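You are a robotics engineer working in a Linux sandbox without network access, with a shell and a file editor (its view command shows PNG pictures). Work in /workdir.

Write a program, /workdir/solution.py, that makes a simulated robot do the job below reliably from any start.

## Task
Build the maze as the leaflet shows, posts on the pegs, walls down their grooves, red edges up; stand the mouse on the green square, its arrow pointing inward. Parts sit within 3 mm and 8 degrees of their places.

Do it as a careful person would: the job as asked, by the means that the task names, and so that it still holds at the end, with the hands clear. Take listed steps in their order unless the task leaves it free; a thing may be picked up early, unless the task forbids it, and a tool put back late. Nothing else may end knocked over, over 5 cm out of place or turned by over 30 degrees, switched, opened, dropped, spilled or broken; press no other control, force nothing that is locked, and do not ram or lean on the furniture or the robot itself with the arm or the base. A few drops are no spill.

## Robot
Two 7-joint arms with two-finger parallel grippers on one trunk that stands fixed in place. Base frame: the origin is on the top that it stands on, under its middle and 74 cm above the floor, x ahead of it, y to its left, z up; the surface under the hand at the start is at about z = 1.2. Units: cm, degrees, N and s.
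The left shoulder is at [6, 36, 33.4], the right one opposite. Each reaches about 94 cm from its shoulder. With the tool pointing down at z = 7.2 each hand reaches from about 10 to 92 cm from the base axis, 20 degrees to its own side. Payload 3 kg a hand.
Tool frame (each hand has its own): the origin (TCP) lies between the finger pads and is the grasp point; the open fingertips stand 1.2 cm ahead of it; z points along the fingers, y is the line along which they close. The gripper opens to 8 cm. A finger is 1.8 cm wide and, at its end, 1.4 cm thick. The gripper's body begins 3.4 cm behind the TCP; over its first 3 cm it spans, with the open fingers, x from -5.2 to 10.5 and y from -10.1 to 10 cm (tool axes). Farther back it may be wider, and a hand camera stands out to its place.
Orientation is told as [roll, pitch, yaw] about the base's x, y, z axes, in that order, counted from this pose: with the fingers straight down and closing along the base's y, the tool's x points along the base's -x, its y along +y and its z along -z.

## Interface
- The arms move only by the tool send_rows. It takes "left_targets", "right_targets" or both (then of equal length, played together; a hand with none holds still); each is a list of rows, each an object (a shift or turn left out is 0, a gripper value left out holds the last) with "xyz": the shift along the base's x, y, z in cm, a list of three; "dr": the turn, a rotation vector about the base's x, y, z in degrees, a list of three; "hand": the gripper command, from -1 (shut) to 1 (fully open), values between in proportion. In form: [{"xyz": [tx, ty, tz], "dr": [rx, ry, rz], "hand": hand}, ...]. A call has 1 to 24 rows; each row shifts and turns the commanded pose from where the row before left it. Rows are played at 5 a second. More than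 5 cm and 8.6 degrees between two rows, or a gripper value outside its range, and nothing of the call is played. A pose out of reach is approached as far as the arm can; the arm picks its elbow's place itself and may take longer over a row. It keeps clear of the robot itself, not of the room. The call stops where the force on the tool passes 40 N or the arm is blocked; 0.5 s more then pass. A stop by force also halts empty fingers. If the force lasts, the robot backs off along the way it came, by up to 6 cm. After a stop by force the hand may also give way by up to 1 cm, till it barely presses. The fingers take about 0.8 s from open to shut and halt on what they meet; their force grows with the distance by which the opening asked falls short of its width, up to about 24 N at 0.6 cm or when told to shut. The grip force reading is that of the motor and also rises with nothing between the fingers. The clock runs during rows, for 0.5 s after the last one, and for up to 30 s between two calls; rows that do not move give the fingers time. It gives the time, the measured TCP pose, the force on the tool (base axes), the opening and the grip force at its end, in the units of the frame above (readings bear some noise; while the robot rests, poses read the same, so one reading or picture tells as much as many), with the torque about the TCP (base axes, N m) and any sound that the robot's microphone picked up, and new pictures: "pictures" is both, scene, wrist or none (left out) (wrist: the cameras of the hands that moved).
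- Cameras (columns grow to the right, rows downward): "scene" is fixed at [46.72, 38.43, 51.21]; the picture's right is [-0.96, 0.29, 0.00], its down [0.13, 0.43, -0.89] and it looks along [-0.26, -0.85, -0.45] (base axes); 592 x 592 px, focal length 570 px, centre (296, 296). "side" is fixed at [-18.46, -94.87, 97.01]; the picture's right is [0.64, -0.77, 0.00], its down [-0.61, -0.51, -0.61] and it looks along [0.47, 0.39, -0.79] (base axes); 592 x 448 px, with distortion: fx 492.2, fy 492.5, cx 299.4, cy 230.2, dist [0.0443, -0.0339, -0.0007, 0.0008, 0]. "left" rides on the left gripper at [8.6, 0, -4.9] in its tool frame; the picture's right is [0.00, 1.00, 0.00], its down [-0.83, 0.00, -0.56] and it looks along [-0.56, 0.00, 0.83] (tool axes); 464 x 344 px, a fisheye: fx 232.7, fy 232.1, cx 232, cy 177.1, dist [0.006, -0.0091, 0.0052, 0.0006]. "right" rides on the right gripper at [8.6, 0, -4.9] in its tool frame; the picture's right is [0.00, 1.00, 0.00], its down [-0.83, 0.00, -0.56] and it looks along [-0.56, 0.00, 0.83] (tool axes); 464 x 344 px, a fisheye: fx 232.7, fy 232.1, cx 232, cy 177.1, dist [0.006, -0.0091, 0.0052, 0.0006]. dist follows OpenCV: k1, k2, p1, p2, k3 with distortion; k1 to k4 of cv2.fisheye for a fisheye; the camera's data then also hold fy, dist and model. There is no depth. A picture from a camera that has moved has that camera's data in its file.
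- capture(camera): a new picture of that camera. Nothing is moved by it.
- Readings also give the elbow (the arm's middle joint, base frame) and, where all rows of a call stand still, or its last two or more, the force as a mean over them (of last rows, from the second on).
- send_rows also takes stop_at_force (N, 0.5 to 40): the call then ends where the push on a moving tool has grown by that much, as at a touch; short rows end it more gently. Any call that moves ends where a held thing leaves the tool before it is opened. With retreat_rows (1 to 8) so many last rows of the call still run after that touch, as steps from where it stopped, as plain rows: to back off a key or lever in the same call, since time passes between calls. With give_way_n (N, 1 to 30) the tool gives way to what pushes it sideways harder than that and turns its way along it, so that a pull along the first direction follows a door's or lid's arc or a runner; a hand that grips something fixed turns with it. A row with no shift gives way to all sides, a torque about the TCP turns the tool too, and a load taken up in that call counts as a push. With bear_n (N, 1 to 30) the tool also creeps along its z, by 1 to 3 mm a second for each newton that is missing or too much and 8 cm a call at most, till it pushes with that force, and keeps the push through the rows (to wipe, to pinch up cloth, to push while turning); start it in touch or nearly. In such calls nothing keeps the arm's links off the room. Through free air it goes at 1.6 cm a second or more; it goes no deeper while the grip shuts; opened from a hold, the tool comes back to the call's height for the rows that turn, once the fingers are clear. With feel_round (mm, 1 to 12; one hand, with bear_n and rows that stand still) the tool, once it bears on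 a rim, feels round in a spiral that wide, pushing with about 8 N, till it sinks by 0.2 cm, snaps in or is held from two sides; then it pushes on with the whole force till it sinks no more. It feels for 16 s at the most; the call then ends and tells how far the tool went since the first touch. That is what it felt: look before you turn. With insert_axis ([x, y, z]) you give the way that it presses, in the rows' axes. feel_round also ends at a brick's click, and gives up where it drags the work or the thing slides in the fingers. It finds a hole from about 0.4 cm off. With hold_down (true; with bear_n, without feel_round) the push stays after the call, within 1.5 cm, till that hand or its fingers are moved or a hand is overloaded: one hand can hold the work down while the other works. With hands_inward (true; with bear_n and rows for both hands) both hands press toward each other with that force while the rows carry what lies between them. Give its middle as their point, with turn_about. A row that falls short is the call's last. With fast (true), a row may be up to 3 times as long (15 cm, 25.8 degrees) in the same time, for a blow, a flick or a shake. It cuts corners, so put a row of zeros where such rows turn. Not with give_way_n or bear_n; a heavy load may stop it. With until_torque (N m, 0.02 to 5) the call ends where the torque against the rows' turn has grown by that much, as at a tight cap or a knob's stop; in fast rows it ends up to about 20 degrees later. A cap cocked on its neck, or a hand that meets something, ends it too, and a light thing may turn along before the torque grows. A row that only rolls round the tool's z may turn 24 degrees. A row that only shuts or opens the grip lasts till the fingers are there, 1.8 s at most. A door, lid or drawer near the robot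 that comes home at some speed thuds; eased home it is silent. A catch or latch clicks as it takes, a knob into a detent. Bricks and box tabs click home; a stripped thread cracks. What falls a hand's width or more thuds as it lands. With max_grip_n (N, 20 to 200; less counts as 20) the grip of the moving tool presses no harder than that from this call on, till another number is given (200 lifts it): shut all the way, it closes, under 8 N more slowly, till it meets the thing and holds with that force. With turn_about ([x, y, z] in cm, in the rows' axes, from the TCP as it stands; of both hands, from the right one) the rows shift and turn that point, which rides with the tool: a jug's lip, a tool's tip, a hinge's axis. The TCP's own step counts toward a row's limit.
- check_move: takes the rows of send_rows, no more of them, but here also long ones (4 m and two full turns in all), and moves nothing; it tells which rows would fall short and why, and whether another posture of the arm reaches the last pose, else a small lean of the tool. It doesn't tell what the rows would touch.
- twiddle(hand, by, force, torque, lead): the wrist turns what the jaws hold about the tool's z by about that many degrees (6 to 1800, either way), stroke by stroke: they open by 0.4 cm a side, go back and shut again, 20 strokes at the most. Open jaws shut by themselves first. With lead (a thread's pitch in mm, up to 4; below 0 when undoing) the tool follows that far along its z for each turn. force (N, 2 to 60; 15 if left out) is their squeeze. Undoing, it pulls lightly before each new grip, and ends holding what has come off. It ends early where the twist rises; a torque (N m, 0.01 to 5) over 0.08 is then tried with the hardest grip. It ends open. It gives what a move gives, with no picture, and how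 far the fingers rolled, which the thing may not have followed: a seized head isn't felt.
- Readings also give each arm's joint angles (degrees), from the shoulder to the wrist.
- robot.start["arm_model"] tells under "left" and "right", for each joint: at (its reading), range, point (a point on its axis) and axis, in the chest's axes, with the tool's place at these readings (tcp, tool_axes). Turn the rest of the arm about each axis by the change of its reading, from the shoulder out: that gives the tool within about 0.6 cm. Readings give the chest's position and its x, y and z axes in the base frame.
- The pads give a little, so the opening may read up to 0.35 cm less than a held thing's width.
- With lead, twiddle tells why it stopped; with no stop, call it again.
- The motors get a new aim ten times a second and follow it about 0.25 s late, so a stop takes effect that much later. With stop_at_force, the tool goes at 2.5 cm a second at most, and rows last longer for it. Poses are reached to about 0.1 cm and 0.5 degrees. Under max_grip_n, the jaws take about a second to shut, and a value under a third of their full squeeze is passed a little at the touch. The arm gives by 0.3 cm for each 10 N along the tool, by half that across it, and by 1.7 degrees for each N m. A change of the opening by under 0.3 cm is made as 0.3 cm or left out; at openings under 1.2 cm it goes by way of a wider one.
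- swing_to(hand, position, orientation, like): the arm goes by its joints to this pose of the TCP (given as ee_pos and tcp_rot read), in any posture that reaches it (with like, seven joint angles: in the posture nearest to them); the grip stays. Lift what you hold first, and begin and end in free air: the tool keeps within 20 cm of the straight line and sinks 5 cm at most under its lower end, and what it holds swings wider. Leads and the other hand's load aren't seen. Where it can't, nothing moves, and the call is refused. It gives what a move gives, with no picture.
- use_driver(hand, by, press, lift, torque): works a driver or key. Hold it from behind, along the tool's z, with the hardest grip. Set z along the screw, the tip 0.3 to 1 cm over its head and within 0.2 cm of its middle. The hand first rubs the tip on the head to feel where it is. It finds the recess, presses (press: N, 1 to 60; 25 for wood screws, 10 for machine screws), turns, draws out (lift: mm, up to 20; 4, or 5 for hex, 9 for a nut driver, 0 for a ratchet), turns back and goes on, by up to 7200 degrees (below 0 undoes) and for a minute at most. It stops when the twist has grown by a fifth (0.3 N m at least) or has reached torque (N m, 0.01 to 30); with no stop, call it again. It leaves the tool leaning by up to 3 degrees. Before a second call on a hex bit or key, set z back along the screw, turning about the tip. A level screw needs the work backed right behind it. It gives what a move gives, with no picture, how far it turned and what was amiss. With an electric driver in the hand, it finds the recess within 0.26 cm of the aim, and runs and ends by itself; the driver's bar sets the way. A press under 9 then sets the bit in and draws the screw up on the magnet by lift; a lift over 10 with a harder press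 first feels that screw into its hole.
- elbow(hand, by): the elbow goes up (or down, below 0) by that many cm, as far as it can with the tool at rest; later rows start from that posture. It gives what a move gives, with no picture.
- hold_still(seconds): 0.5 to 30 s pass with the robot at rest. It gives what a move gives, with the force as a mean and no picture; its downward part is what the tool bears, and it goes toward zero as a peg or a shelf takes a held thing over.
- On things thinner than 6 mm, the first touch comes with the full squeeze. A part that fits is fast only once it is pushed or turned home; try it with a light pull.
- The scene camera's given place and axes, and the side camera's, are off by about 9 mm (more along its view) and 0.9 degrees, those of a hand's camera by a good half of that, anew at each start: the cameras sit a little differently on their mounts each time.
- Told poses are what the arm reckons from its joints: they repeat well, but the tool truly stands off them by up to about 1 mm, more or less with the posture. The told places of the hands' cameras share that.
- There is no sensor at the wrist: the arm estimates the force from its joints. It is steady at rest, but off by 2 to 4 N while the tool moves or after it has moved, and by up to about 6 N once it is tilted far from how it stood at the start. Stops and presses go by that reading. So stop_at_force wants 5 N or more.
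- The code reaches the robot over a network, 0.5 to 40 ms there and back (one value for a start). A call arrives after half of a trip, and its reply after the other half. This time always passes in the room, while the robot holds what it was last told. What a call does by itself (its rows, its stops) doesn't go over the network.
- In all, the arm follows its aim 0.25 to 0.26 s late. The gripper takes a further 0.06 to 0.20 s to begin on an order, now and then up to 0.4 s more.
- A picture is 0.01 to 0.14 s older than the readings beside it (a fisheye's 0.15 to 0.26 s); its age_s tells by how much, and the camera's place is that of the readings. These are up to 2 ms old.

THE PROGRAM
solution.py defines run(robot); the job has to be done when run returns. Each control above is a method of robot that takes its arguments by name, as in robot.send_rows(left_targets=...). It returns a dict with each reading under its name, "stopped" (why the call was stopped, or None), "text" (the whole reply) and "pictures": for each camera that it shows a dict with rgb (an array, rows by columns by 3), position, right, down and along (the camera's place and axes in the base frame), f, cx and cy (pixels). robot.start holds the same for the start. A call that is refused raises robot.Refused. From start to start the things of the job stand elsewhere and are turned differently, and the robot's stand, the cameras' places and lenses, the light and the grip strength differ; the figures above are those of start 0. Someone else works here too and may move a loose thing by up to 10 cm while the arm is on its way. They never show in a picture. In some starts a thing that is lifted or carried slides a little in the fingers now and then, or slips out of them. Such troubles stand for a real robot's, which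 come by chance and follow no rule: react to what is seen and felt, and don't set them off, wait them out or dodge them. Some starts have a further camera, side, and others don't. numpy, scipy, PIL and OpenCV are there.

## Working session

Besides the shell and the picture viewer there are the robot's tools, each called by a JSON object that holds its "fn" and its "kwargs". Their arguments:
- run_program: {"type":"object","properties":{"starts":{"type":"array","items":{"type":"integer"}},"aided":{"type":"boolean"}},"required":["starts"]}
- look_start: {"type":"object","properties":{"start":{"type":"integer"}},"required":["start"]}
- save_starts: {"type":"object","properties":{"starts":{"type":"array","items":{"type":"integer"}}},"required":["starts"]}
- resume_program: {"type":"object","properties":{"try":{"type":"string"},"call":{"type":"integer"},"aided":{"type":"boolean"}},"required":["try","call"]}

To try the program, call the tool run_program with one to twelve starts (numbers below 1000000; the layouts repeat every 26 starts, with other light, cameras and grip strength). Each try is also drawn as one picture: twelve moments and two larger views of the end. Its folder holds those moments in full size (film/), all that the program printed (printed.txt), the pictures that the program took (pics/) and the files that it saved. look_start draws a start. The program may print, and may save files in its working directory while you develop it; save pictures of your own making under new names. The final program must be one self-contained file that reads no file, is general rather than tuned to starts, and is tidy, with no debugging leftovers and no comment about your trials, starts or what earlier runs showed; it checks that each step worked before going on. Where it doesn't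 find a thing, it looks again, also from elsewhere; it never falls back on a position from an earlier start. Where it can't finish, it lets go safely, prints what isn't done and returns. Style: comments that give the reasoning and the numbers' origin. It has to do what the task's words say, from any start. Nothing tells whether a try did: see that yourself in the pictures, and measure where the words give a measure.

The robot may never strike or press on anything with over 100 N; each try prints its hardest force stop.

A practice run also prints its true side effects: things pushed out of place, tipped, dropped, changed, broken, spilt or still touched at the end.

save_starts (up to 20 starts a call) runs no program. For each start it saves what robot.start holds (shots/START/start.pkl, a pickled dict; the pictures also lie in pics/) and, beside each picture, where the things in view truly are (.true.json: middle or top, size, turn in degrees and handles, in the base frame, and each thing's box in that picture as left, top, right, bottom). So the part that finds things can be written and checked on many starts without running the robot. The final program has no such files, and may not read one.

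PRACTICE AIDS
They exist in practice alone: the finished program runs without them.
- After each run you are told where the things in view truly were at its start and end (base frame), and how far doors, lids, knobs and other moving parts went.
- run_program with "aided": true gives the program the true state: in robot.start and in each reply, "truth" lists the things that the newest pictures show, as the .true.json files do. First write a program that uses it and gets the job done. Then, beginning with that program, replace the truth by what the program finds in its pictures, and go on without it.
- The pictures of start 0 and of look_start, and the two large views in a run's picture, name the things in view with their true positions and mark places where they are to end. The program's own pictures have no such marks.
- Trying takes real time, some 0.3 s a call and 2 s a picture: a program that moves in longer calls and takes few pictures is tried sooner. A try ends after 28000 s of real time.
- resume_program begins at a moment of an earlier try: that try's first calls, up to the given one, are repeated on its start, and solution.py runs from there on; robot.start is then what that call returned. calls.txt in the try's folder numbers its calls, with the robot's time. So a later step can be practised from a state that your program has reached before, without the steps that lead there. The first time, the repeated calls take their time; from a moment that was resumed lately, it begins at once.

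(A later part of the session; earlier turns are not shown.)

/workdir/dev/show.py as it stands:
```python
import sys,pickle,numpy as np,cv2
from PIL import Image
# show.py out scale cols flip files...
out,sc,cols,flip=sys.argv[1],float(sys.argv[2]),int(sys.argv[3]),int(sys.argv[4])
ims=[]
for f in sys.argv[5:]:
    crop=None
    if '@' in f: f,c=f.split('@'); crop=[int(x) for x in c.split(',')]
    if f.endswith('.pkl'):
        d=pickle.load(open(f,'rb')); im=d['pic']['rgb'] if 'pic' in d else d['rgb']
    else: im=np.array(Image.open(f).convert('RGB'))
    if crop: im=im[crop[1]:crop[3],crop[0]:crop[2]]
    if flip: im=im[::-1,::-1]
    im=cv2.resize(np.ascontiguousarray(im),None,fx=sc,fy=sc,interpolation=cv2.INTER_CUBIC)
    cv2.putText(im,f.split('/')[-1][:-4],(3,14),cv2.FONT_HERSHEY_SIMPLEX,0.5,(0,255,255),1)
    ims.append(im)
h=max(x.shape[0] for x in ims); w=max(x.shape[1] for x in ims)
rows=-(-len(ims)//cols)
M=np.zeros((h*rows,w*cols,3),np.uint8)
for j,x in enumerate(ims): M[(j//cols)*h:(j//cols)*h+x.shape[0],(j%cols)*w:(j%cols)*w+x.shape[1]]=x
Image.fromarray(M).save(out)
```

```bash
cd /workdir; for s in 4 6 21 12; do echo == $s; grep -E "PLAN|held|blocked|seated|result|REFUSED|leaflet|TEXT" runs/009_start$s/log.txt | cut -c1-170 | sed 's/  */ /g' | head -64; done | cut -c1-150 | head -150
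```

```text
== 4
 # leaflet [17.62 0.12 0. -0. 0. 0.19] 1.0
 # PLAN ('post', (1, 2)) right [21.1 23. ] (0, 0, 0, 0, 0) 0.2 direct [41.2 -8.9]
 # held off -0.027 0.009 0.009 0.1
 # held wide [ 0.108 0.078 -0.015 0.01 0.025 -0.002] 0.93
 # held tight [ 0.062 0.075 0.012 0.047 0.096 -0.015] 0.82
 # seated [-0.074 0.006 0.006]
 # result ('post', (1, 2)) [ 0.003 0.034 0.077 -0.033 0.409 -0.036] 1.0
 # PLAN ('post', (2, 2)) right [24.7 12.4] (0, 0, 0, 0, 0) 0.23 direct [ 41.2 -18.5]
 # held off -0.037 -0.002 -0.021 -0.1
 # held wide [-0.13 0.047 0.249 -0.026 -1.573 0.012] 0.27
 # held tight [-0.008 0.051 0.002 -0.157 -0.005 0.09 ] 0.14
 # seated [ 0.028 -0.003 0.79 ]
 # result ('post', (2, 2)) [-0.034 0.039 0.059 -0.087 0.206 -0.078] 1.0
 # PLAN ('post', (3, 2)) right [ 36.4 -62.5] (0, 0, 0, 0, 0) 0.33 direct [ 41.2 -28.1]
 # held off 0.066 -0.16 -0.002 0.3
 # held wide [ 0.235 0.084 -0.082 -0.088 -0.283 0.036] 1.0
 # held tight [ 0.065 0.073 0.006 0.048 -0.014 0.02 ] 0.68
 # seated [-0.054 0.021 -0.039]
 # result ('post', (3, 2)) [-0.025 0.022 0.035 -0.09 0.456 -0.282] 1.0
 # PLAN ('post', (1, 1)) right [15.6 24.6] (0, -10, 0, 0, 0) 0.56 direct [31.6 -8.9]
 # REFUSED swing right [94.0, 4.0, -53.0, 139.0, -14.0, 28.0, -50.0] [89.0, 30.0, -8.0, 118.0, 24.0, 27.0, -59.0] [15.6 24.6 9.3] [ 0. -10. 121.]
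 # REFUSED swing right [94.0, 4.0, -53.0, 139.0, -14.0, 28.0, -50.0] [85.0, 29.0, -4.0, 118.0, 19.0, 26.0, -56.0] [15.6 24.6 9.3] [ 0. -10. 121.]
 # held off -0.028 -0.006 -0.061 -0.2
 # held wide [ 0.126 0.074 -0.054 -0.105 -0.425 0.096] 0.89
 # held tight [ 0.037 0.071 -0.002 -0.014 0.004 0.027] 0.8
 # blocked 0 0 [-0.026 -0.007 2.1 ]
 # blocked 0.07 0 [0.064 0.043 2.15 ]
 # blocked -0.07 0 [-0.106 -0.037 1.89 ]
 # blocked 0 0.07 [ 0.014 -0.037 2.09 ]
 # blocked 0 -0.07 [0.084 0.073 2.15 ]
 # blocked 0.14 0 [0.214 0.043 2.16 ]
 # blocked -0.14 0 [-0.136 0.033 2.02 ]
 # blocked 0 0.14 [ 0.004 -0.077 2.04 ]
 # blocked 0 -0.14 [0.064 0.093 2.15 ]
== 6
 # leaflet [18.25 2.52 -0. 0. 0. -0.48] 1.0
 # PLAN ('post', (1, 2)) right [13.5 10.3] (0, 0, 0, 0, 0) 0.32 direct [41.2 11.1]
 # held off -0.058 0.347 0.019 0.3
 # held wide [-0.139 0.039 0.057 0.048 0.527 0.018] 1.0
 # held tight [-0.058 0.042 0.01 0.023 0.017 0.049] 1.0
 # seated [-0.094 0.063 -0.024]
 # result ('post', (1, 2)) [-0.009 0.029 0.051 -0.117 0.431 0.263] 1.0
 # PLAN ('post', (2, 2)) right [16.1 -0.2] (0, 0, 0, 0, 0) 0.51 direct [41.2 1.5]
 # held off -0.016 -0.088 -0.001 0.1
 # held wide [-0.114 0.046 0.029 0.041 0.21 0.003] 0.95
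 # held tight [-0.062 0.046 -0. 0.027 -0.036 0.008] 0.95
 # blocked 0 0 [-0.046 0.067 2.028]
 # blocked 0.07 0 [0.004 0.027 2.078]
 # seated [-0.086 0.037 -0.012]
 # result ('post', (2, 2)) [-0.032 -0.017 0.06 0.039 0.324 -0.185] 1.0
 # PLAN ('post', (3, 2)) right [ 38.6 -30.8] (0, 0, 0, 0, 0) 0.58 direct [41.3 -8.1]
 # held off -0.067 -0.089 0.02 0.4
 # held wide [-0.051 0.049 0.026 0.082 0.265 0.033] 0.95
 # held tight [-0.018 0.049 0.004 0.073 -0. 0.038] 0.95
 # blocked 0 0 [0.072 0.036 2.069]
 # seated [-0.058 0.006 0.009]
 # result ('post', (3, 2)) [-0.019 0.018 0.024 0.089 0.222 0.276] 0.96
 # PLAN ('post', (1, 1)) right [ 31.9 -47.5] (0, 12, 0, 0, 0) 1.04 direct [31.6 11.1]
 # held off 0.017 -0.031 0.039 -0.1
 # held wide [-0.12 0.038 0.113 0.09 0.69 0.037] 0.95
 # held tight [-0.007 0.042 0.037 0.015 0.015 0.03 ] 0.83
 # seated [ 0.006 0.043 -0.066]
 # result ('post', (1, 1)) [ 0.029 -0.024 -0.005 0.033 0.376 0.113] 1.0
 # PLAN ('post', (2, 1)) left [ 13.5 -20.3] (0, -10, 0, 0, 0) 1.94 direct [31.6 1.5]
 # held off -0.053 -0.333 -0.03 0.1
 # held wide [-0.145 0.061 -0.066 0.078 -1.005 -0.018] 0.9
 # held tight [-0.11 0.059 -0.066 0.073 -0.111 -0.028] 0.72
 # blocked 0 0 [-0.068 -0.006 2.248]
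 # blocked 0.07 0 [ 0.052 -0.036 2.258]
 # blocked -0.07 0 [-0.108 -0.036 2.218]
 # blocked 0 0.07 [ 0.022 -0.016 2.268]
 # blocked 0 -0.07 [2.000e-03 5.400e-02 2.238e+00]
 # blocked 0.14 0 [ 0.162 -0.076 2.238]
 # blocked -0.14 0 [-0.158 -0.116 2.038]
 # blocked 0 0.14 [-0.038 -0.186 2.098]
 # blocked 0 -0.14 [-0.008 0.134 2.248]
== 21
 # leaflet [18.02 1.45 -0. 0. 0. -0.44] 1.0
 # PLAN ('post', (1, 2)) right [45.6 -9.3] (0, 0, 0, 0, 0) 0.36 direct [ 41.3 -39. ]
 # held off -0.043 0.318 0.009 0.4
 # held wide [-0.04 -0.026 -0.025 0.032 -0.143 0.028] 1.0
 # held tight [-0.04 -0.026 -0.022 0.032 -0.037 0.027] 1.0
 # blocked 0 0 [-0.016 0.042 2.056]
 # blocked 0.07 0 [-0.006 0.022 2.076]
 # blocked -0.07 0 [-0.066 0.012 2.016]
 # blocked 0 0.07 [-0.076 0.022 2.056]
 # blocked 0 -0.07 [-0.016 0.072 1.936]
 # blocked 0.14 0 [0.074 0.042 2.106]
 # seated [-0.086 0.072 -0.024]
 # result ('post', (1, 2)) [-0.006 0.014 0.036 -0.021 0.297 -0.187] 1.0
 # PLAN ('post', (2, 2)) right [ 23.3 -80.8] (0, 0, 0, 0, 0) 0.26 direct [ 41.3 -48.6]
 # held off 0.034 -0.041 -0.041 0.2
 # held wide [-0.102 -0.022 0.046 0.024 1.007 -0.016] 0.93
 # held tight [-0.022 -0.02 0. 0.044 0.097 -0.014] 0.93
 # seated [-0.013 -0.013 0.005]
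 # result ('post', (2, 2)) [-0.066 0.018 0.073 -0.021 0.081 -0.931] 1.0
 # PLAN ('post', (3, 2)) right [ 22.5 -74.8] (0, 0, 0, 0, 0) 0.25 direct [ 41.3 -58.2]
 # held off -0.015 0.015 -0.031 -0.2
 # held wide [-0.01 -0.02 -0.011 -0.011 0.325 -0.012] 1.0
 # held tight [-0.006 -0.02 -0.011 -0.009 0.077 -0.012] 1.0
 # seated [-0.051 0.025 0.005]
 # result ('post', (3, 2)) [-0.009 0.022 0.019 -0.112 0.137 -0.217] 1.0
 # PLAN ('post', (1, 1)) right [ 32.4 -20.4] (0, 24, 0, 0, 0) 1.31 direct [ 31.7 -39.1]
 # held off -0.023 -0.037 0.049 -0.1
 # held wide [-0.039 -0.014 -0.04 0.077 0.503 0.003] 1.0
 # held tight [-0.036 -0.014 -0.036 0.085 0.143 0. ] 1.0
 # seated [-0.007 -0.035 0.002]
 # result ('post', (1, 1)) [ 0.002 0.009 0.027 -0.03 0.186 -0.22 ] 1.0
 # PLAN ('post', (2, 1)) right [ 22.5 -16.1] (0, 24, 0, 0, 0) 1.29 direct [ 31.7 -48.7]
 # held off -0.016 -0.33 0.029 0.1
 # held wide [-0.07 -0.018 -0.032 0.061 0.658 0.024] 1.0
 # held tight [-0.049 -0.017 -0.037 0.064 0.151 0.018] 1.0
 # seated [ 0.003 -0.029 -0.001]
 # result ('post', (2, 1)) [ 0. -0.007 0.037 -0.006 0.222 -0.351] 1.0
 # PLAN ('post', (3, 1)) right [ 6.3 -61.1] (0, 24, 0, 0, 0) 1.33 direct [ 31.7 -58.3]
 # held off 0.011 -0.379 -0.041 0.4
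 # held wide [-0.025 -0.021 -0.015 -0.03 0.341 0.009] 1.0
 # held tight [-0.017 -0.021 -0.018 -0.025 0.098 0.006] 1.0
 # seated [-0.07 0.005 -0.015]
 # result ('post', (3, 1)) [-0. 0.023 0.05 -0.031 0.197 -0.099] 1.0
 # PLAN ('wall', (3, 2), (3, 3)) right [ 53.8 -81.3] (0, 0, 0, 0, 0) 0.19 direct [ 46.1 -58.2]
 # held off 0.09 0.229 0.079 0.1
 # held wide [ 0.08 -0.003 -0.046 0.024 0.219 0.005] 0.88
 # held tight [ 0.036 -0.005 -0.014 -0.017 0.105 0.014] 0.83
 # seated [-0.065 0.054 0.031]
 # result ('wall', (3, 2), (3, 3)) [ 0.002 0.01 -0.03 -0.049 0.649 -0.442] 0.85
 # PLAN ('wall', (2, 2), (3, 2)) right [ 40.2 -84.3] (0, 0, 0, 0, 0) 0.22 direct [ 41.3 -53.4]
 # held off -0.034 -0.362 -0.04 -0.4
 # held wide [-0.023 -0.017 -0.033 0.031 0.152 0.006] 0.95
 # held tight [-0.032 -0.019 -0.022 0.027 0.119 0. ] 0.98
 # seated [-0.08 0.009 0.027]
 # result ('wall', (2, 2), (3, 2)) [ 0.035 0.047 0.032 -0.091 0.475 -0.21 ] 0.88
 # PLAN ('wall', (2, 1), (2, 2)) right [ 33.7 -72.9] (0, 0, 0, 0, 0) 0.62 direct [ 36.5 -48.6]
 # held off 0.002 -0.206 -0.03 -0.4
 # held wide [ 0.004 -0.006 -0.068 -0.041 0.207 0.023] 0.9
 # held tight [-0.026 -0.009 -0.033 -0.077 0.147 0.006] 0.88
 # seated [-0.029 0.027 -0.032]
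 # result ('wall', (2, 1), (2, 2)) [-0.003 0.058 -0.105 -0.134 1.181 -0.006] 0.97
 # PLAN ('wall', (1, 1), (1, 2)) right [ 35.4 -15.2] (0, 12, 0, 0, 0) 0.83 direct [ 36.5 -39. ]
 # held off -0.035 -0.133 0.009 -0.3
 # held wide [ 0.048 -0.003 -0.063 0.085 0.42 -0.039] 0.98
== 12
 # leaflet [18.32 1.75 -0. 0. 0. -0.61] 1.0
 # PLAN ('post', (1, 2)) right [25. 8.5] (0, 0, 0, 0, 0) 0.24 direct [ 41.3 -19.1]
 # held off -0.025 0.101 -0.011 0.2
 # held wide [-0.097 0.104 -0.004 -0.002 0.245 0.049] 0.95
 # held tight [-0.061 0.1 -0.023 -0.011 0.004 0.049] 0.88
 # blocked 0 0 [-0.066 0.019 2.133]
 # blocked 0.07 0 [-0.066 -0.021 2.133]
```

```bash
cd /workdir && awk '/PLAN .*\(1, 1\)/{p=1} p' runs/009_start4/log.txt | head -48 | cut -c1-200; grep -h REFUSED runs/009*/log.txt | cut -c1-200
```

```text
  # PLAN ('post', (1, 1)) right [15.6 24.6] (0, -10, 0, 0, 0) 0.56 direct [31.6 -8.9]
    162.6 r rows [41.18, -28.14, 10.47] [0.0, -0.3, 89.9] F[0.1, 1.0, 1.5] w2.67 g0.0 j[95, -23, -95, 159, -52, 29, -41] 
    164.8 r swing(1) [46.6, -2.06, 21.61] [-15.2, 2.6, 103.1] F[0.3, 0.4, 0.1] w2.67 g0.0 j[94, 4, -53, 139, -14, 28, -50] 
  # REFUSED swing right [94.0, 4.0, -53.0, 139.0, -14.0, 28.0, -50.0] [89.0, 30.0, -8.0, 118.0, 24.0, 27.0, -59.0] [15.6 24.6  9.3] [  0. -10. 121.]
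  # REFUSED swing right [94.0, 4.0, -53.0, 139.0, -14.0, 28.0, -50.0] [85.0, 29.0, -4.0, 118.0, 19.0, 26.0, -56.0] [15.6 24.6  9.3] [  0. -10. 121.]
    167.1 r swing(3) [28.1, 23.62, 17.43] [-11.9, -5.5, 121.4] F[0.0, 2.5, -0.9] w2.67 g0.0 j[97, 24, -27, 118, 15, 28, -60] 
    168.3 r swing(4) [15.64, 24.57, 9.27] [-0.2, -10.1, 120.6] F[1.2, 2.1, 1.2] w2.67 g0.2 j[93, 30, -12, 118, 27, 27, -61] 
  # view v021 cpu 7
  #   seen post [15.55 24.5 ] 121.0 1.0
  # fetch off [-0.04  0.13  0.   -0.    0.    0.29] 15.58045389341651
    171.1 r rows [15.53, 24.48, 5.4] [0.1, -9.8, 121.0] F[0.2, 1.0, 0.9] w2.67 g0.0 j[92, 35, -10, 116, 30, 24, -64] 
    172.8 r rows [15.57, 24.53, 2.86] [0.1, -9.8, 121.0] F[0.9, 1.2, 1.8] w2.67 g0.1 j[91, 38, -9, 115, 32, 22, -66] 
    173.7 r rows [15.53, 24.54, 2.86] [0.1, -9.8, 121.0] F[0.3, 2.1, 1.9] w1.58 g28.8 j[91, 38, -8, 115, 32, 22, -66] 
  # held off -0.028 -0.006 -0.061 -0.2
    175.0 r rows [15.46, 24.55, 9.33] [0.2, -9.8, 121.0] F[0.2, 1.3, -0.8] w1.58 g29.2 j[94, 30, -13, 118, 28, 28, -62] 
    177.8 r swing(6) [31.62, -8.96, 10.55] [0.2, -10.1, 179.9] F[-0.3, 1.1, 1.4] w1.58 g28.9 j[68, 2, -22, 156, 16, 30, -148] 
    178.9 r rows [31.6, -8.93, 8.41] [-0.2, -9.6, 179.8] F[-0.4, 1.3, 0.8] w1.58 g28.6 j[67, 6, -20, 156, 22, 26, -153] 
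    179.6 r rows [31.61, -8.9, 8.49] [-0.2, -9.6, -179.7] F[-0.4, 0.9, 0.8] w1.58 g29.4 j[67, 6, -20, 156, 21, 26, -153] 
  # view v022 cpu 7
  # held wide [ 0.126  0.074 -0.054 -0.105 -0.425  0.096] 0.89
  # held tight [ 0.037  0.071 -0.002 -0.014  0.004  0.027] 0.8
  # sight board 0.74 [-0.013  0.04   0.035 -0.064  0.064  0.044]
  # target [31.576 -8.903  4.1  ]
    181.9 r rows [31.54, -8.91, 6.34] [0.2, -9.9, 179.9] F[1.2, 2.1, 2.1] w1.58 g28.5 j[70, 11, -21, 154, 28, 24, -157] 
    182.6 r rows [31.62, -8.86, 6.36] [-0.2, -9.8, 180.0] F[0.2, 1.3, 1.8] w1.58 g29.4 j[69, 11, -21, 154, 29, 24, -158] 
    183.3 r rows [31.6, -8.97, 6.33] [-0.3, -9.8, 180.0] F[-0.3, 1.2, 1.6] w1.58 g29.0 j[69, 11, -21, 155, 29, 24, -158] 
    184.0 r rows [31.55, -8.83, 6.31] [0.3, -9.9, -179.6] F[0.1, 0.9, 0.5] w1.58 g29.1 j[70, 11, -21, 154, 28, 25, -158] 
    184.7 r rows [31.57, -8.97, 6.39] [-0.3, -9.8, 180.0] F[0.7, 1.1, -0.1] w1.58 g29.2 j[69, 11, -21, 155, 29, 24, -158] 
    185.4 r rows [31.6, -8.8, 6.36] [-0.2, -9.8, 180.0] F[0.4, 0.4, 0.9] w1.58 g28.9 j[69, 11, -21, 154, 29, 24, -158] 
    186.2 r rows [31.6, -8.9, 6.37] [0.3, -9.4, 179.9] F[0.4, 0.3, 0.1] w1.58 g28.7 j[70, 11, -21, 155, 27, 24, -157] 
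    186.9 r rows [31.6, -8.92, 6.36] [-0.3, -9.8, 180.0] F[0.2, 1.8, 0.6] w1.58 g29.3 j[69, 11, -20, 155, 29, 24, -158] 
    187.6 r rows [31.59, -8.92, 6.34] [-0.3, -9.8, -179.5] F[0.4, 1.0, -0.1] w1.58 g29.0 j[69, 11, -20, 155, 28, 24, -159] 
    188.3 r rows [31.61, -8.92, 6.33] [0.3, -9.9, 179.9] F[1.0, 0.3, 1.2] w1.58 g29.2 j[69, 11, -21, 154, 28, 24, -157] 
    189.0 r rows [31.48, -8.9, 6.34] [-0.3, -9.8, 180.0] F[0.0, 0.4, 0.6] w1.58 g29.0 j[69, 11, -20, 155, 29, 24, -158] 
    189.7 r rows [31.58, -8.92, 6.33] [-0.2, -9.4, 179.9] F[0.4, 1.1, 1.3] w1.58 g28.8 j[69, 11, -20, 155, 28, 24, -158] 
    191.3 r rows [31.55, -8.91, 6.2] [-0.1, -9.3, 180.0] F[0.2, -0.6, 1.6] w1.58 g28.5 j[69, 11, -20, 155, 29, 23, -158] STOP stopped in row 5 (right hand): the force on the tool changed by as much as
  # blocked 0 0 [-0.026 -0.007  2.1  ]
    192.1 r rows [31.7, -8.88, 6.31] [-0.2, -9.8, -179.5] F[-1.1, 0.1, 0.3] w1.58 g28.8 j[69, 11, -20, 154, 28, 24, -159] 
    192.8 r rows [31.66, -8.89, 6.35] [0.3, -9.9, 179.9] F[-0.6, 0.9, -0.3] w1.58 g28.4 j[69, 11, -21, 154, 28, 25, -157] 
    193.5 r rows [31.65, -8.89, 6.34] [-0.2, -9.8, 180.0] F[-1.0, 0.7, -0.2] w1.58 g29.5 j[69, 11, -20, 154, 28, 24, -158] 
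    194.2 r rows [31.66, -8.89, 6.34] [-0.2, -9.8, 180.0] F[-0.9, 0.7, -0.2] w1.58 g29.5 j[69, 11, -20, 154, 28, 24, -158] 
    194.9 r rows [31.59, -8.93, 6.45] [-0.2, -9.8, 180.0] F[-0.7, 0.2, 0.2] w1.58 g28.8 j[69, 11, -20, 155, 28, 24, -158] 
    195.6 r rows [31.58, -8.96, 6.33] [-0.2, -9.8, 180.0] F[0.7, 1.0, 1.0] w1.58 g28.7 j[69, 11, -20, 155, 28, 24, -158] 
    196.9 r rows [31.64, -8.86, 6.25] [0.3, -9.9, -179.6] F[-0.8, 1.0, 2.5] w1.58 g29.2 j[69, 11, -20, 154, 28, 25, -158] STOP stopped in row 4 (right hand): the force on the tool changed by as much a
  # blocked 0.07 0 [0.064 0.043 2.15 ]
    197.6 r rows [31.57, -8.94, 6.31] [-0.1, -9.4, 180.0] F[0.1, 0.8, 2.1] w1.58 g28.7 j[69, 11, -20, 155, 28, 24, -158] 
    198.3 r rows [31.45, -8.93, 6.38] [-0.2, -9.9, 180.0] F[0.2, 1.2, 2.3] w1.58 g28.9 j[69, 11, -20, 155, 28, 24, -158] 
    199.0 r rows [31.55, -8.87, 6.29] [-0.2, -9.8, 180.0] F[-0.5, 0.7, 1.1] w1.58 g28.8 j[69, 11, -20, 155, 28, 24, -158] 
  # REFUSED swing right [-35.0, -5.0, 14.0, 135.0, 77.0, 7.0, -33.0] [-2.0, 13.0, 60.0, 157.0, 145.0, -30.0, 1.0] [ 22.1 -22.   10.5] [  0. -10. -90.]
  # REFUSED swing right [-35.0, -5.0, 14.0, 135.0, 77.0, 7.0, -33.0] [-15.0, 1.0, 39.0, 144.0, 105.0, -18.0, -5.0] [ 51.8 -31.6  21.8] [ 33.  -9. -85.]
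  # REFUSED swing right [-5.0, 2.0, 38.0, 138.0, 110.0, 1.0, -15.0] [5.0, 12.0, 52.0, 156.0, 149.0, -29.0, -4.0] [ 22.1 -22.   10.5] [  0. -10. -90.]
  # REFUSED swing left [-19.0, 0.0, 25.0, 116.0, -32.0, 73.0, -55.0] [34.0, 26.0, 46.0, 111.0, -63.0, 61.0, -66.0] [ 29.4 -22.7  23.2] [   0.   34. -180.]
  # REFUSED swing left [-19.0, 0.0, 25.0, 116.0, -32.0, 73.0, -55.0] [48.0, 21.0, 29.0, 112.0, -56.0, 55.0, -69.0] [ 29.4 -22.7  23.2] [   0.   34. -180.]
  # REFUSED swing left [-29.0, -5.0, 76.0, 105.0, -17.0, 57.0, -77.0] [-57.0, -28.0, 128.0, 115.0, -18.0, 39.0, -91.0] [ 29.4 -22.7  23.2] [   0.   34. -180.]
  # REFUSED swing left [-38.0, -8.0, 106.0, 100.0, -9.0, 49.0, -89.0] [-62.0, -25.0, 132.0, 115.0, -23.0, 40.0, -88.0] [ 29.4 -22.7  23.2] [   0.   34. -180.]
  # REFUSED swing left [-63.0, -30.0, 129.0, 104.0, -9.0, 51.0, -79.0] [-67.0, -23.0, 139.0, 115.0, -28.0, 41.0, -85.0] [ 29.4 -22.7  23.2] [   0.   34. -180.]
  # REFUSED swing left [-63.0, -30.0, 129.0, 104.0, -9.0, 51.0, -79.0] [-64.0, -29.0, 132.0, 94.0, -7.0, 55.0, -86.0] [ 28.8 -30.1  34.4] [  12.   27. -161.]
  # REFUSED swing left [37.0, 46.0, 38.0, 89.0, -36.0, 62.0, -33.0] [60.0, 63.0, 25.0, 58.0, -25.0, 64.0, 84.0] [ 26.9 -39.1  10.5] [0. 0. 0.]
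  # REFUSED swing left [37.0, 46.0, 38.0, 89.0, -36.0, 62.0, -33.0] [65.0, 61.0, 17.0, 59.0, -17.0, 63.0, 81.0] [ 26.9 -39.1  10.5] [0. 0. 0.]
  # REFUSED swing left [37.0, 46.0, 38.0, 89.0, -36.0, 62.0, -33.0] [56.0, 47.0, 19.0, 78.0, -24.0, 61.0, 23.0] [ 32.4 -32.1  14.9] [  7.   0. -59.]
  # REFUSED swing left [37.0, 46.0, 38.0, 89.0, -36.0, 62.0, -33.0] [49.0, 66.0, 47.0, 62.0, -32.0, 67.0, 24.0] [ 22.3 -38.8  12.1] [-12.   4. -64.]
  # REFUSED swing left [46.0, 61.0, 48.0, 57.0, -40.0, 78.0, 25.0] [43.0, 84.0, 76.0, 55.0, -77.0, 82.0, 96.0] [ 26.9 -39.1  10.5] [ 0. -0.  0.]
  # REFUSED swing right [94.0, 4.0, -53.0, 139.0, -14.0, 28.0, -50.0] [89.0, 30.0, -8.0, 118.0, 24.0, 27.0, -59.0] [15.6 24.6  9.3] [  0. -10. 121.]
  # REFUSED swing right [94.0, 4.0, -53.0, 139.0, -14.0, 28.0, -50.0] [85.0, 29.0, -4.0, 118.0, 19.0, 26.0, -56.0] [15.6 24.6  9.3] [  0. -10. 121.]
```

```bash
cd /workdir && grep -E "PLAN|held|blocked|seated|result" runs/009_start12/log.txt | sed 's/  */ /g' | cut -c1-130 | awk '/PLAN/{print substr($0,9,75); next} /held wide/{print "   ",$0; next} /blocked/{n++; next} /seated/{print "    blocked",n+0,$0; n=0}'; grep -B12 -A3 "held wide \[-0.13" runs/009_start4/log.txt | cut -c1-150; python dev/show.py view/a.png 2 2 0 runs/009_start4/v013.pkl runs/009_start4/v016.pkl runs/009_start4/v022.pkl runs/009_start21/v031.pkl
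```

```text
('post', (1, 2)) right [25. 8.5] (0, 0, 0, 0, 0) 0.24 direct [ 41.3 -19.1]
     # held wide [-0.097 0.104 -0.004 -0.002 0.245 0.049] 0.95
    blocked 3  # seated [-0.086 0.019 0.063]
('post', (2, 2)) right [34.8 2.6] (0, 0, 0, 0, 0) 0.31 direct [ 41.3 -28.7]
     # held wide [ 0.06 0.096 -0.05 0.031 -0.519 0.008] 0.93
    blocked 2  # seated [-0.056 0.012 0.022]
('post', (3, 2)) right [ 41.7 -61.9] (0, 0, 0, 0, 0) 0.37 direct [ 41.3 -38
     # held wide [ 0.238 0.082 -0.159 -0.131 -1.12 0.09 ] 0.75
    blocked 0  # seated [0.02 0.045 0.037]
('post', (1, 1)) right [ 43.9 -55.7] (0, 12, 0, 0, 0) 0.82 direct [ 31.7 -1
     # held wide [ 0.104 0.095 -0.078 0.066 0.152 0.035] 0.81
    blocked 0  # seated [-0.01 0.035 -0.005]
('post', (2, 1)) right [16.5 -6.2] (0, 24, 0, 0, 0) 1.27 direct [ 31.7 -28.
     # held wide [ 0.209 0.019 0.355 -0.132 -3.516 -0.03 ] 0.53
    blocked 4  # seated [ 0.039 -0.064 0.774]
('post', (3, 1)) right [ 22.5 -52.3] (0, 24, 0, 0, 0) 1.99 direct [ 31.7 -3
     # held wide [-0.023 0.101 -0.034 0.063 0.268 0.042] 0.97
    blocked 1  # seated [-0.03 -0.031 0.019]
('wall', (3, 2), (3, 3)) right [ 51.7 -67. ] (0, 0, 0, 0, 0) 0.22 direct [ 
     # held wide [ 0.058 0.087 -0.074 0.127 0.579 0.264] 0.79
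    blocked 0  # seated [0.044 0.019 0.012]
('wall', (2, 2), (3, 2)) right [48.5 -2.6] (0, 0, 0, 0, 0) 0.34 direct [ 41
     # held wide [ 0.018 0.09 -0.016 0.078 0.458 0.252] 1.0
    blocked 0  # seated [0.046 0.005 0.009]
('wall', (2, 1), (2, 2)) right [27.1 -0.1] (0, -10, 0, 0, 0) 0.74 direct [ 
     # held wide [-0.064 0.087 -0.024 0.126 0.036 0.5 ] 0.86
    blocked 0  # seated [-0.052 -0.076 -0.011]
('wall', (1, 1), (1, 2)) right [ 9.3 11.9] (0, 0, 0, 0, 0) 0.72 direct [ 36
     # held wide [ 0.027 0.065 -0.101 -0.022 0.995 0.201] 0.58
    blocked 0  # seated [-0.042 -0.057 0.053]
('wall', (1, 0), (1, 1)) right [ 14.9 -63.1] (0, 24, 0, 0, 0) 1.32 direct [
     # held wide [ 0.191 0.036 -0.349 -0.08 0.065 0.002] 0.71
    blocked 0  # seated [ 0.009 -0.012 -0.015]
('wall', (3, 1), (4, 1)) right [53.1 2.6] (0, 24, 0, 0, 0) 2.23 direct [ 31
     # held wide [ 0.075 0.049 -0.215 -0.148 0.408 0.202] 0.74
    blocked 1  # seated [-0.03 0.005 0.035]
('wall', (1, 0), (2, 0)) right [ 58.5 -54.2] (-1.8, -10, 0, 0, 0) 2.89 dire
     # held wide [ 0.084 0.085 -0.09 -0.045 -0.107 0.253] 0.89
    blocked 0  # seated [ 0.017 -0.063 -0.03 ]
('wall', (2, 0), (3, 0)) left [12.8 1. ] (1.8, 24, 0, 0, 0) 4.75 direct [ 2
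  #   seen post [24.61 12.41] 174.3 0.96
  #   seen wall [34.61 22.25] 38.8 0.82
  # fetch off [-0.04  0.03 -0.    0.    0.    0.56] 16.540884762516058
    92.3 r rows [24.64, 12.38, 5.39] [0.0, 0.0, -5.6] F[-0.5, 1.5, 1.0] w2.67 g0.0 j[63, 25, 5, 133, -5, 22, 78] 
    94.0 r rows [24.66, 12.45, 2.86] [0.1, 0.0, -5.7] F[1.1, 1.5, 1.5] w2.67 g0.1 j[64, 29, 4, 132, -6, 19, 79] 
    95.1 r rows [24.66, 12.45, 2.82] [-0.4, 0.1, -5.7] F[0.9, 1.7, 1.8] w1.58 g29.0 j[64, 29, 4, 131, -6, 20, 79] 
  # held off -0.037 -0.002 -0.021 -0.1
    96.4 r rows [24.66, 12.42, 9.27] [-0.5, 0.1, -5.7] F[-0.5, 0.6, -0.1] w1.55 g28.5 j[63, 20, 6, 133, -4, 28, 78] 
    98.3 r swing(0) [36.79, 4.42, 15.57] [8.5, -7.9, -3.9] F[-0.2, 1.2, 1.3] w1.55 g28.9 j[56, 7, -4, 144, -5, 18, 60] 
    100.6 r swing(2) [41.26, -18.56, 10.51] [0.0, 0.1, -0.2] F[-0.5, 1.6, 2.2] w1.55 g28.6 j[38, 3, -11, 157, 2, 20, 25] 
    101.7 r rows [41.29, -18.49, 8.4] [-0.1, -0.1, 0.2] F[-0.6, 2.5, 0.3] w1.55 g28.8 j[37, 7, -10, 157, 4, 16, 23] 
  # view v016 cpu 5
  # held wide [-0.13   0.047  0.249 -0.026 -1.573  0.012] 0.27
  # held tight [-0.008  0.051  0.002 -0.157 -0.005  0.09 ] 0.14
  # sight board 0.85 [ 0.     0.039  0.007  0.06  -0.028 -0.055]
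  # target [ 41.272 -18.547   4.03 ]
```

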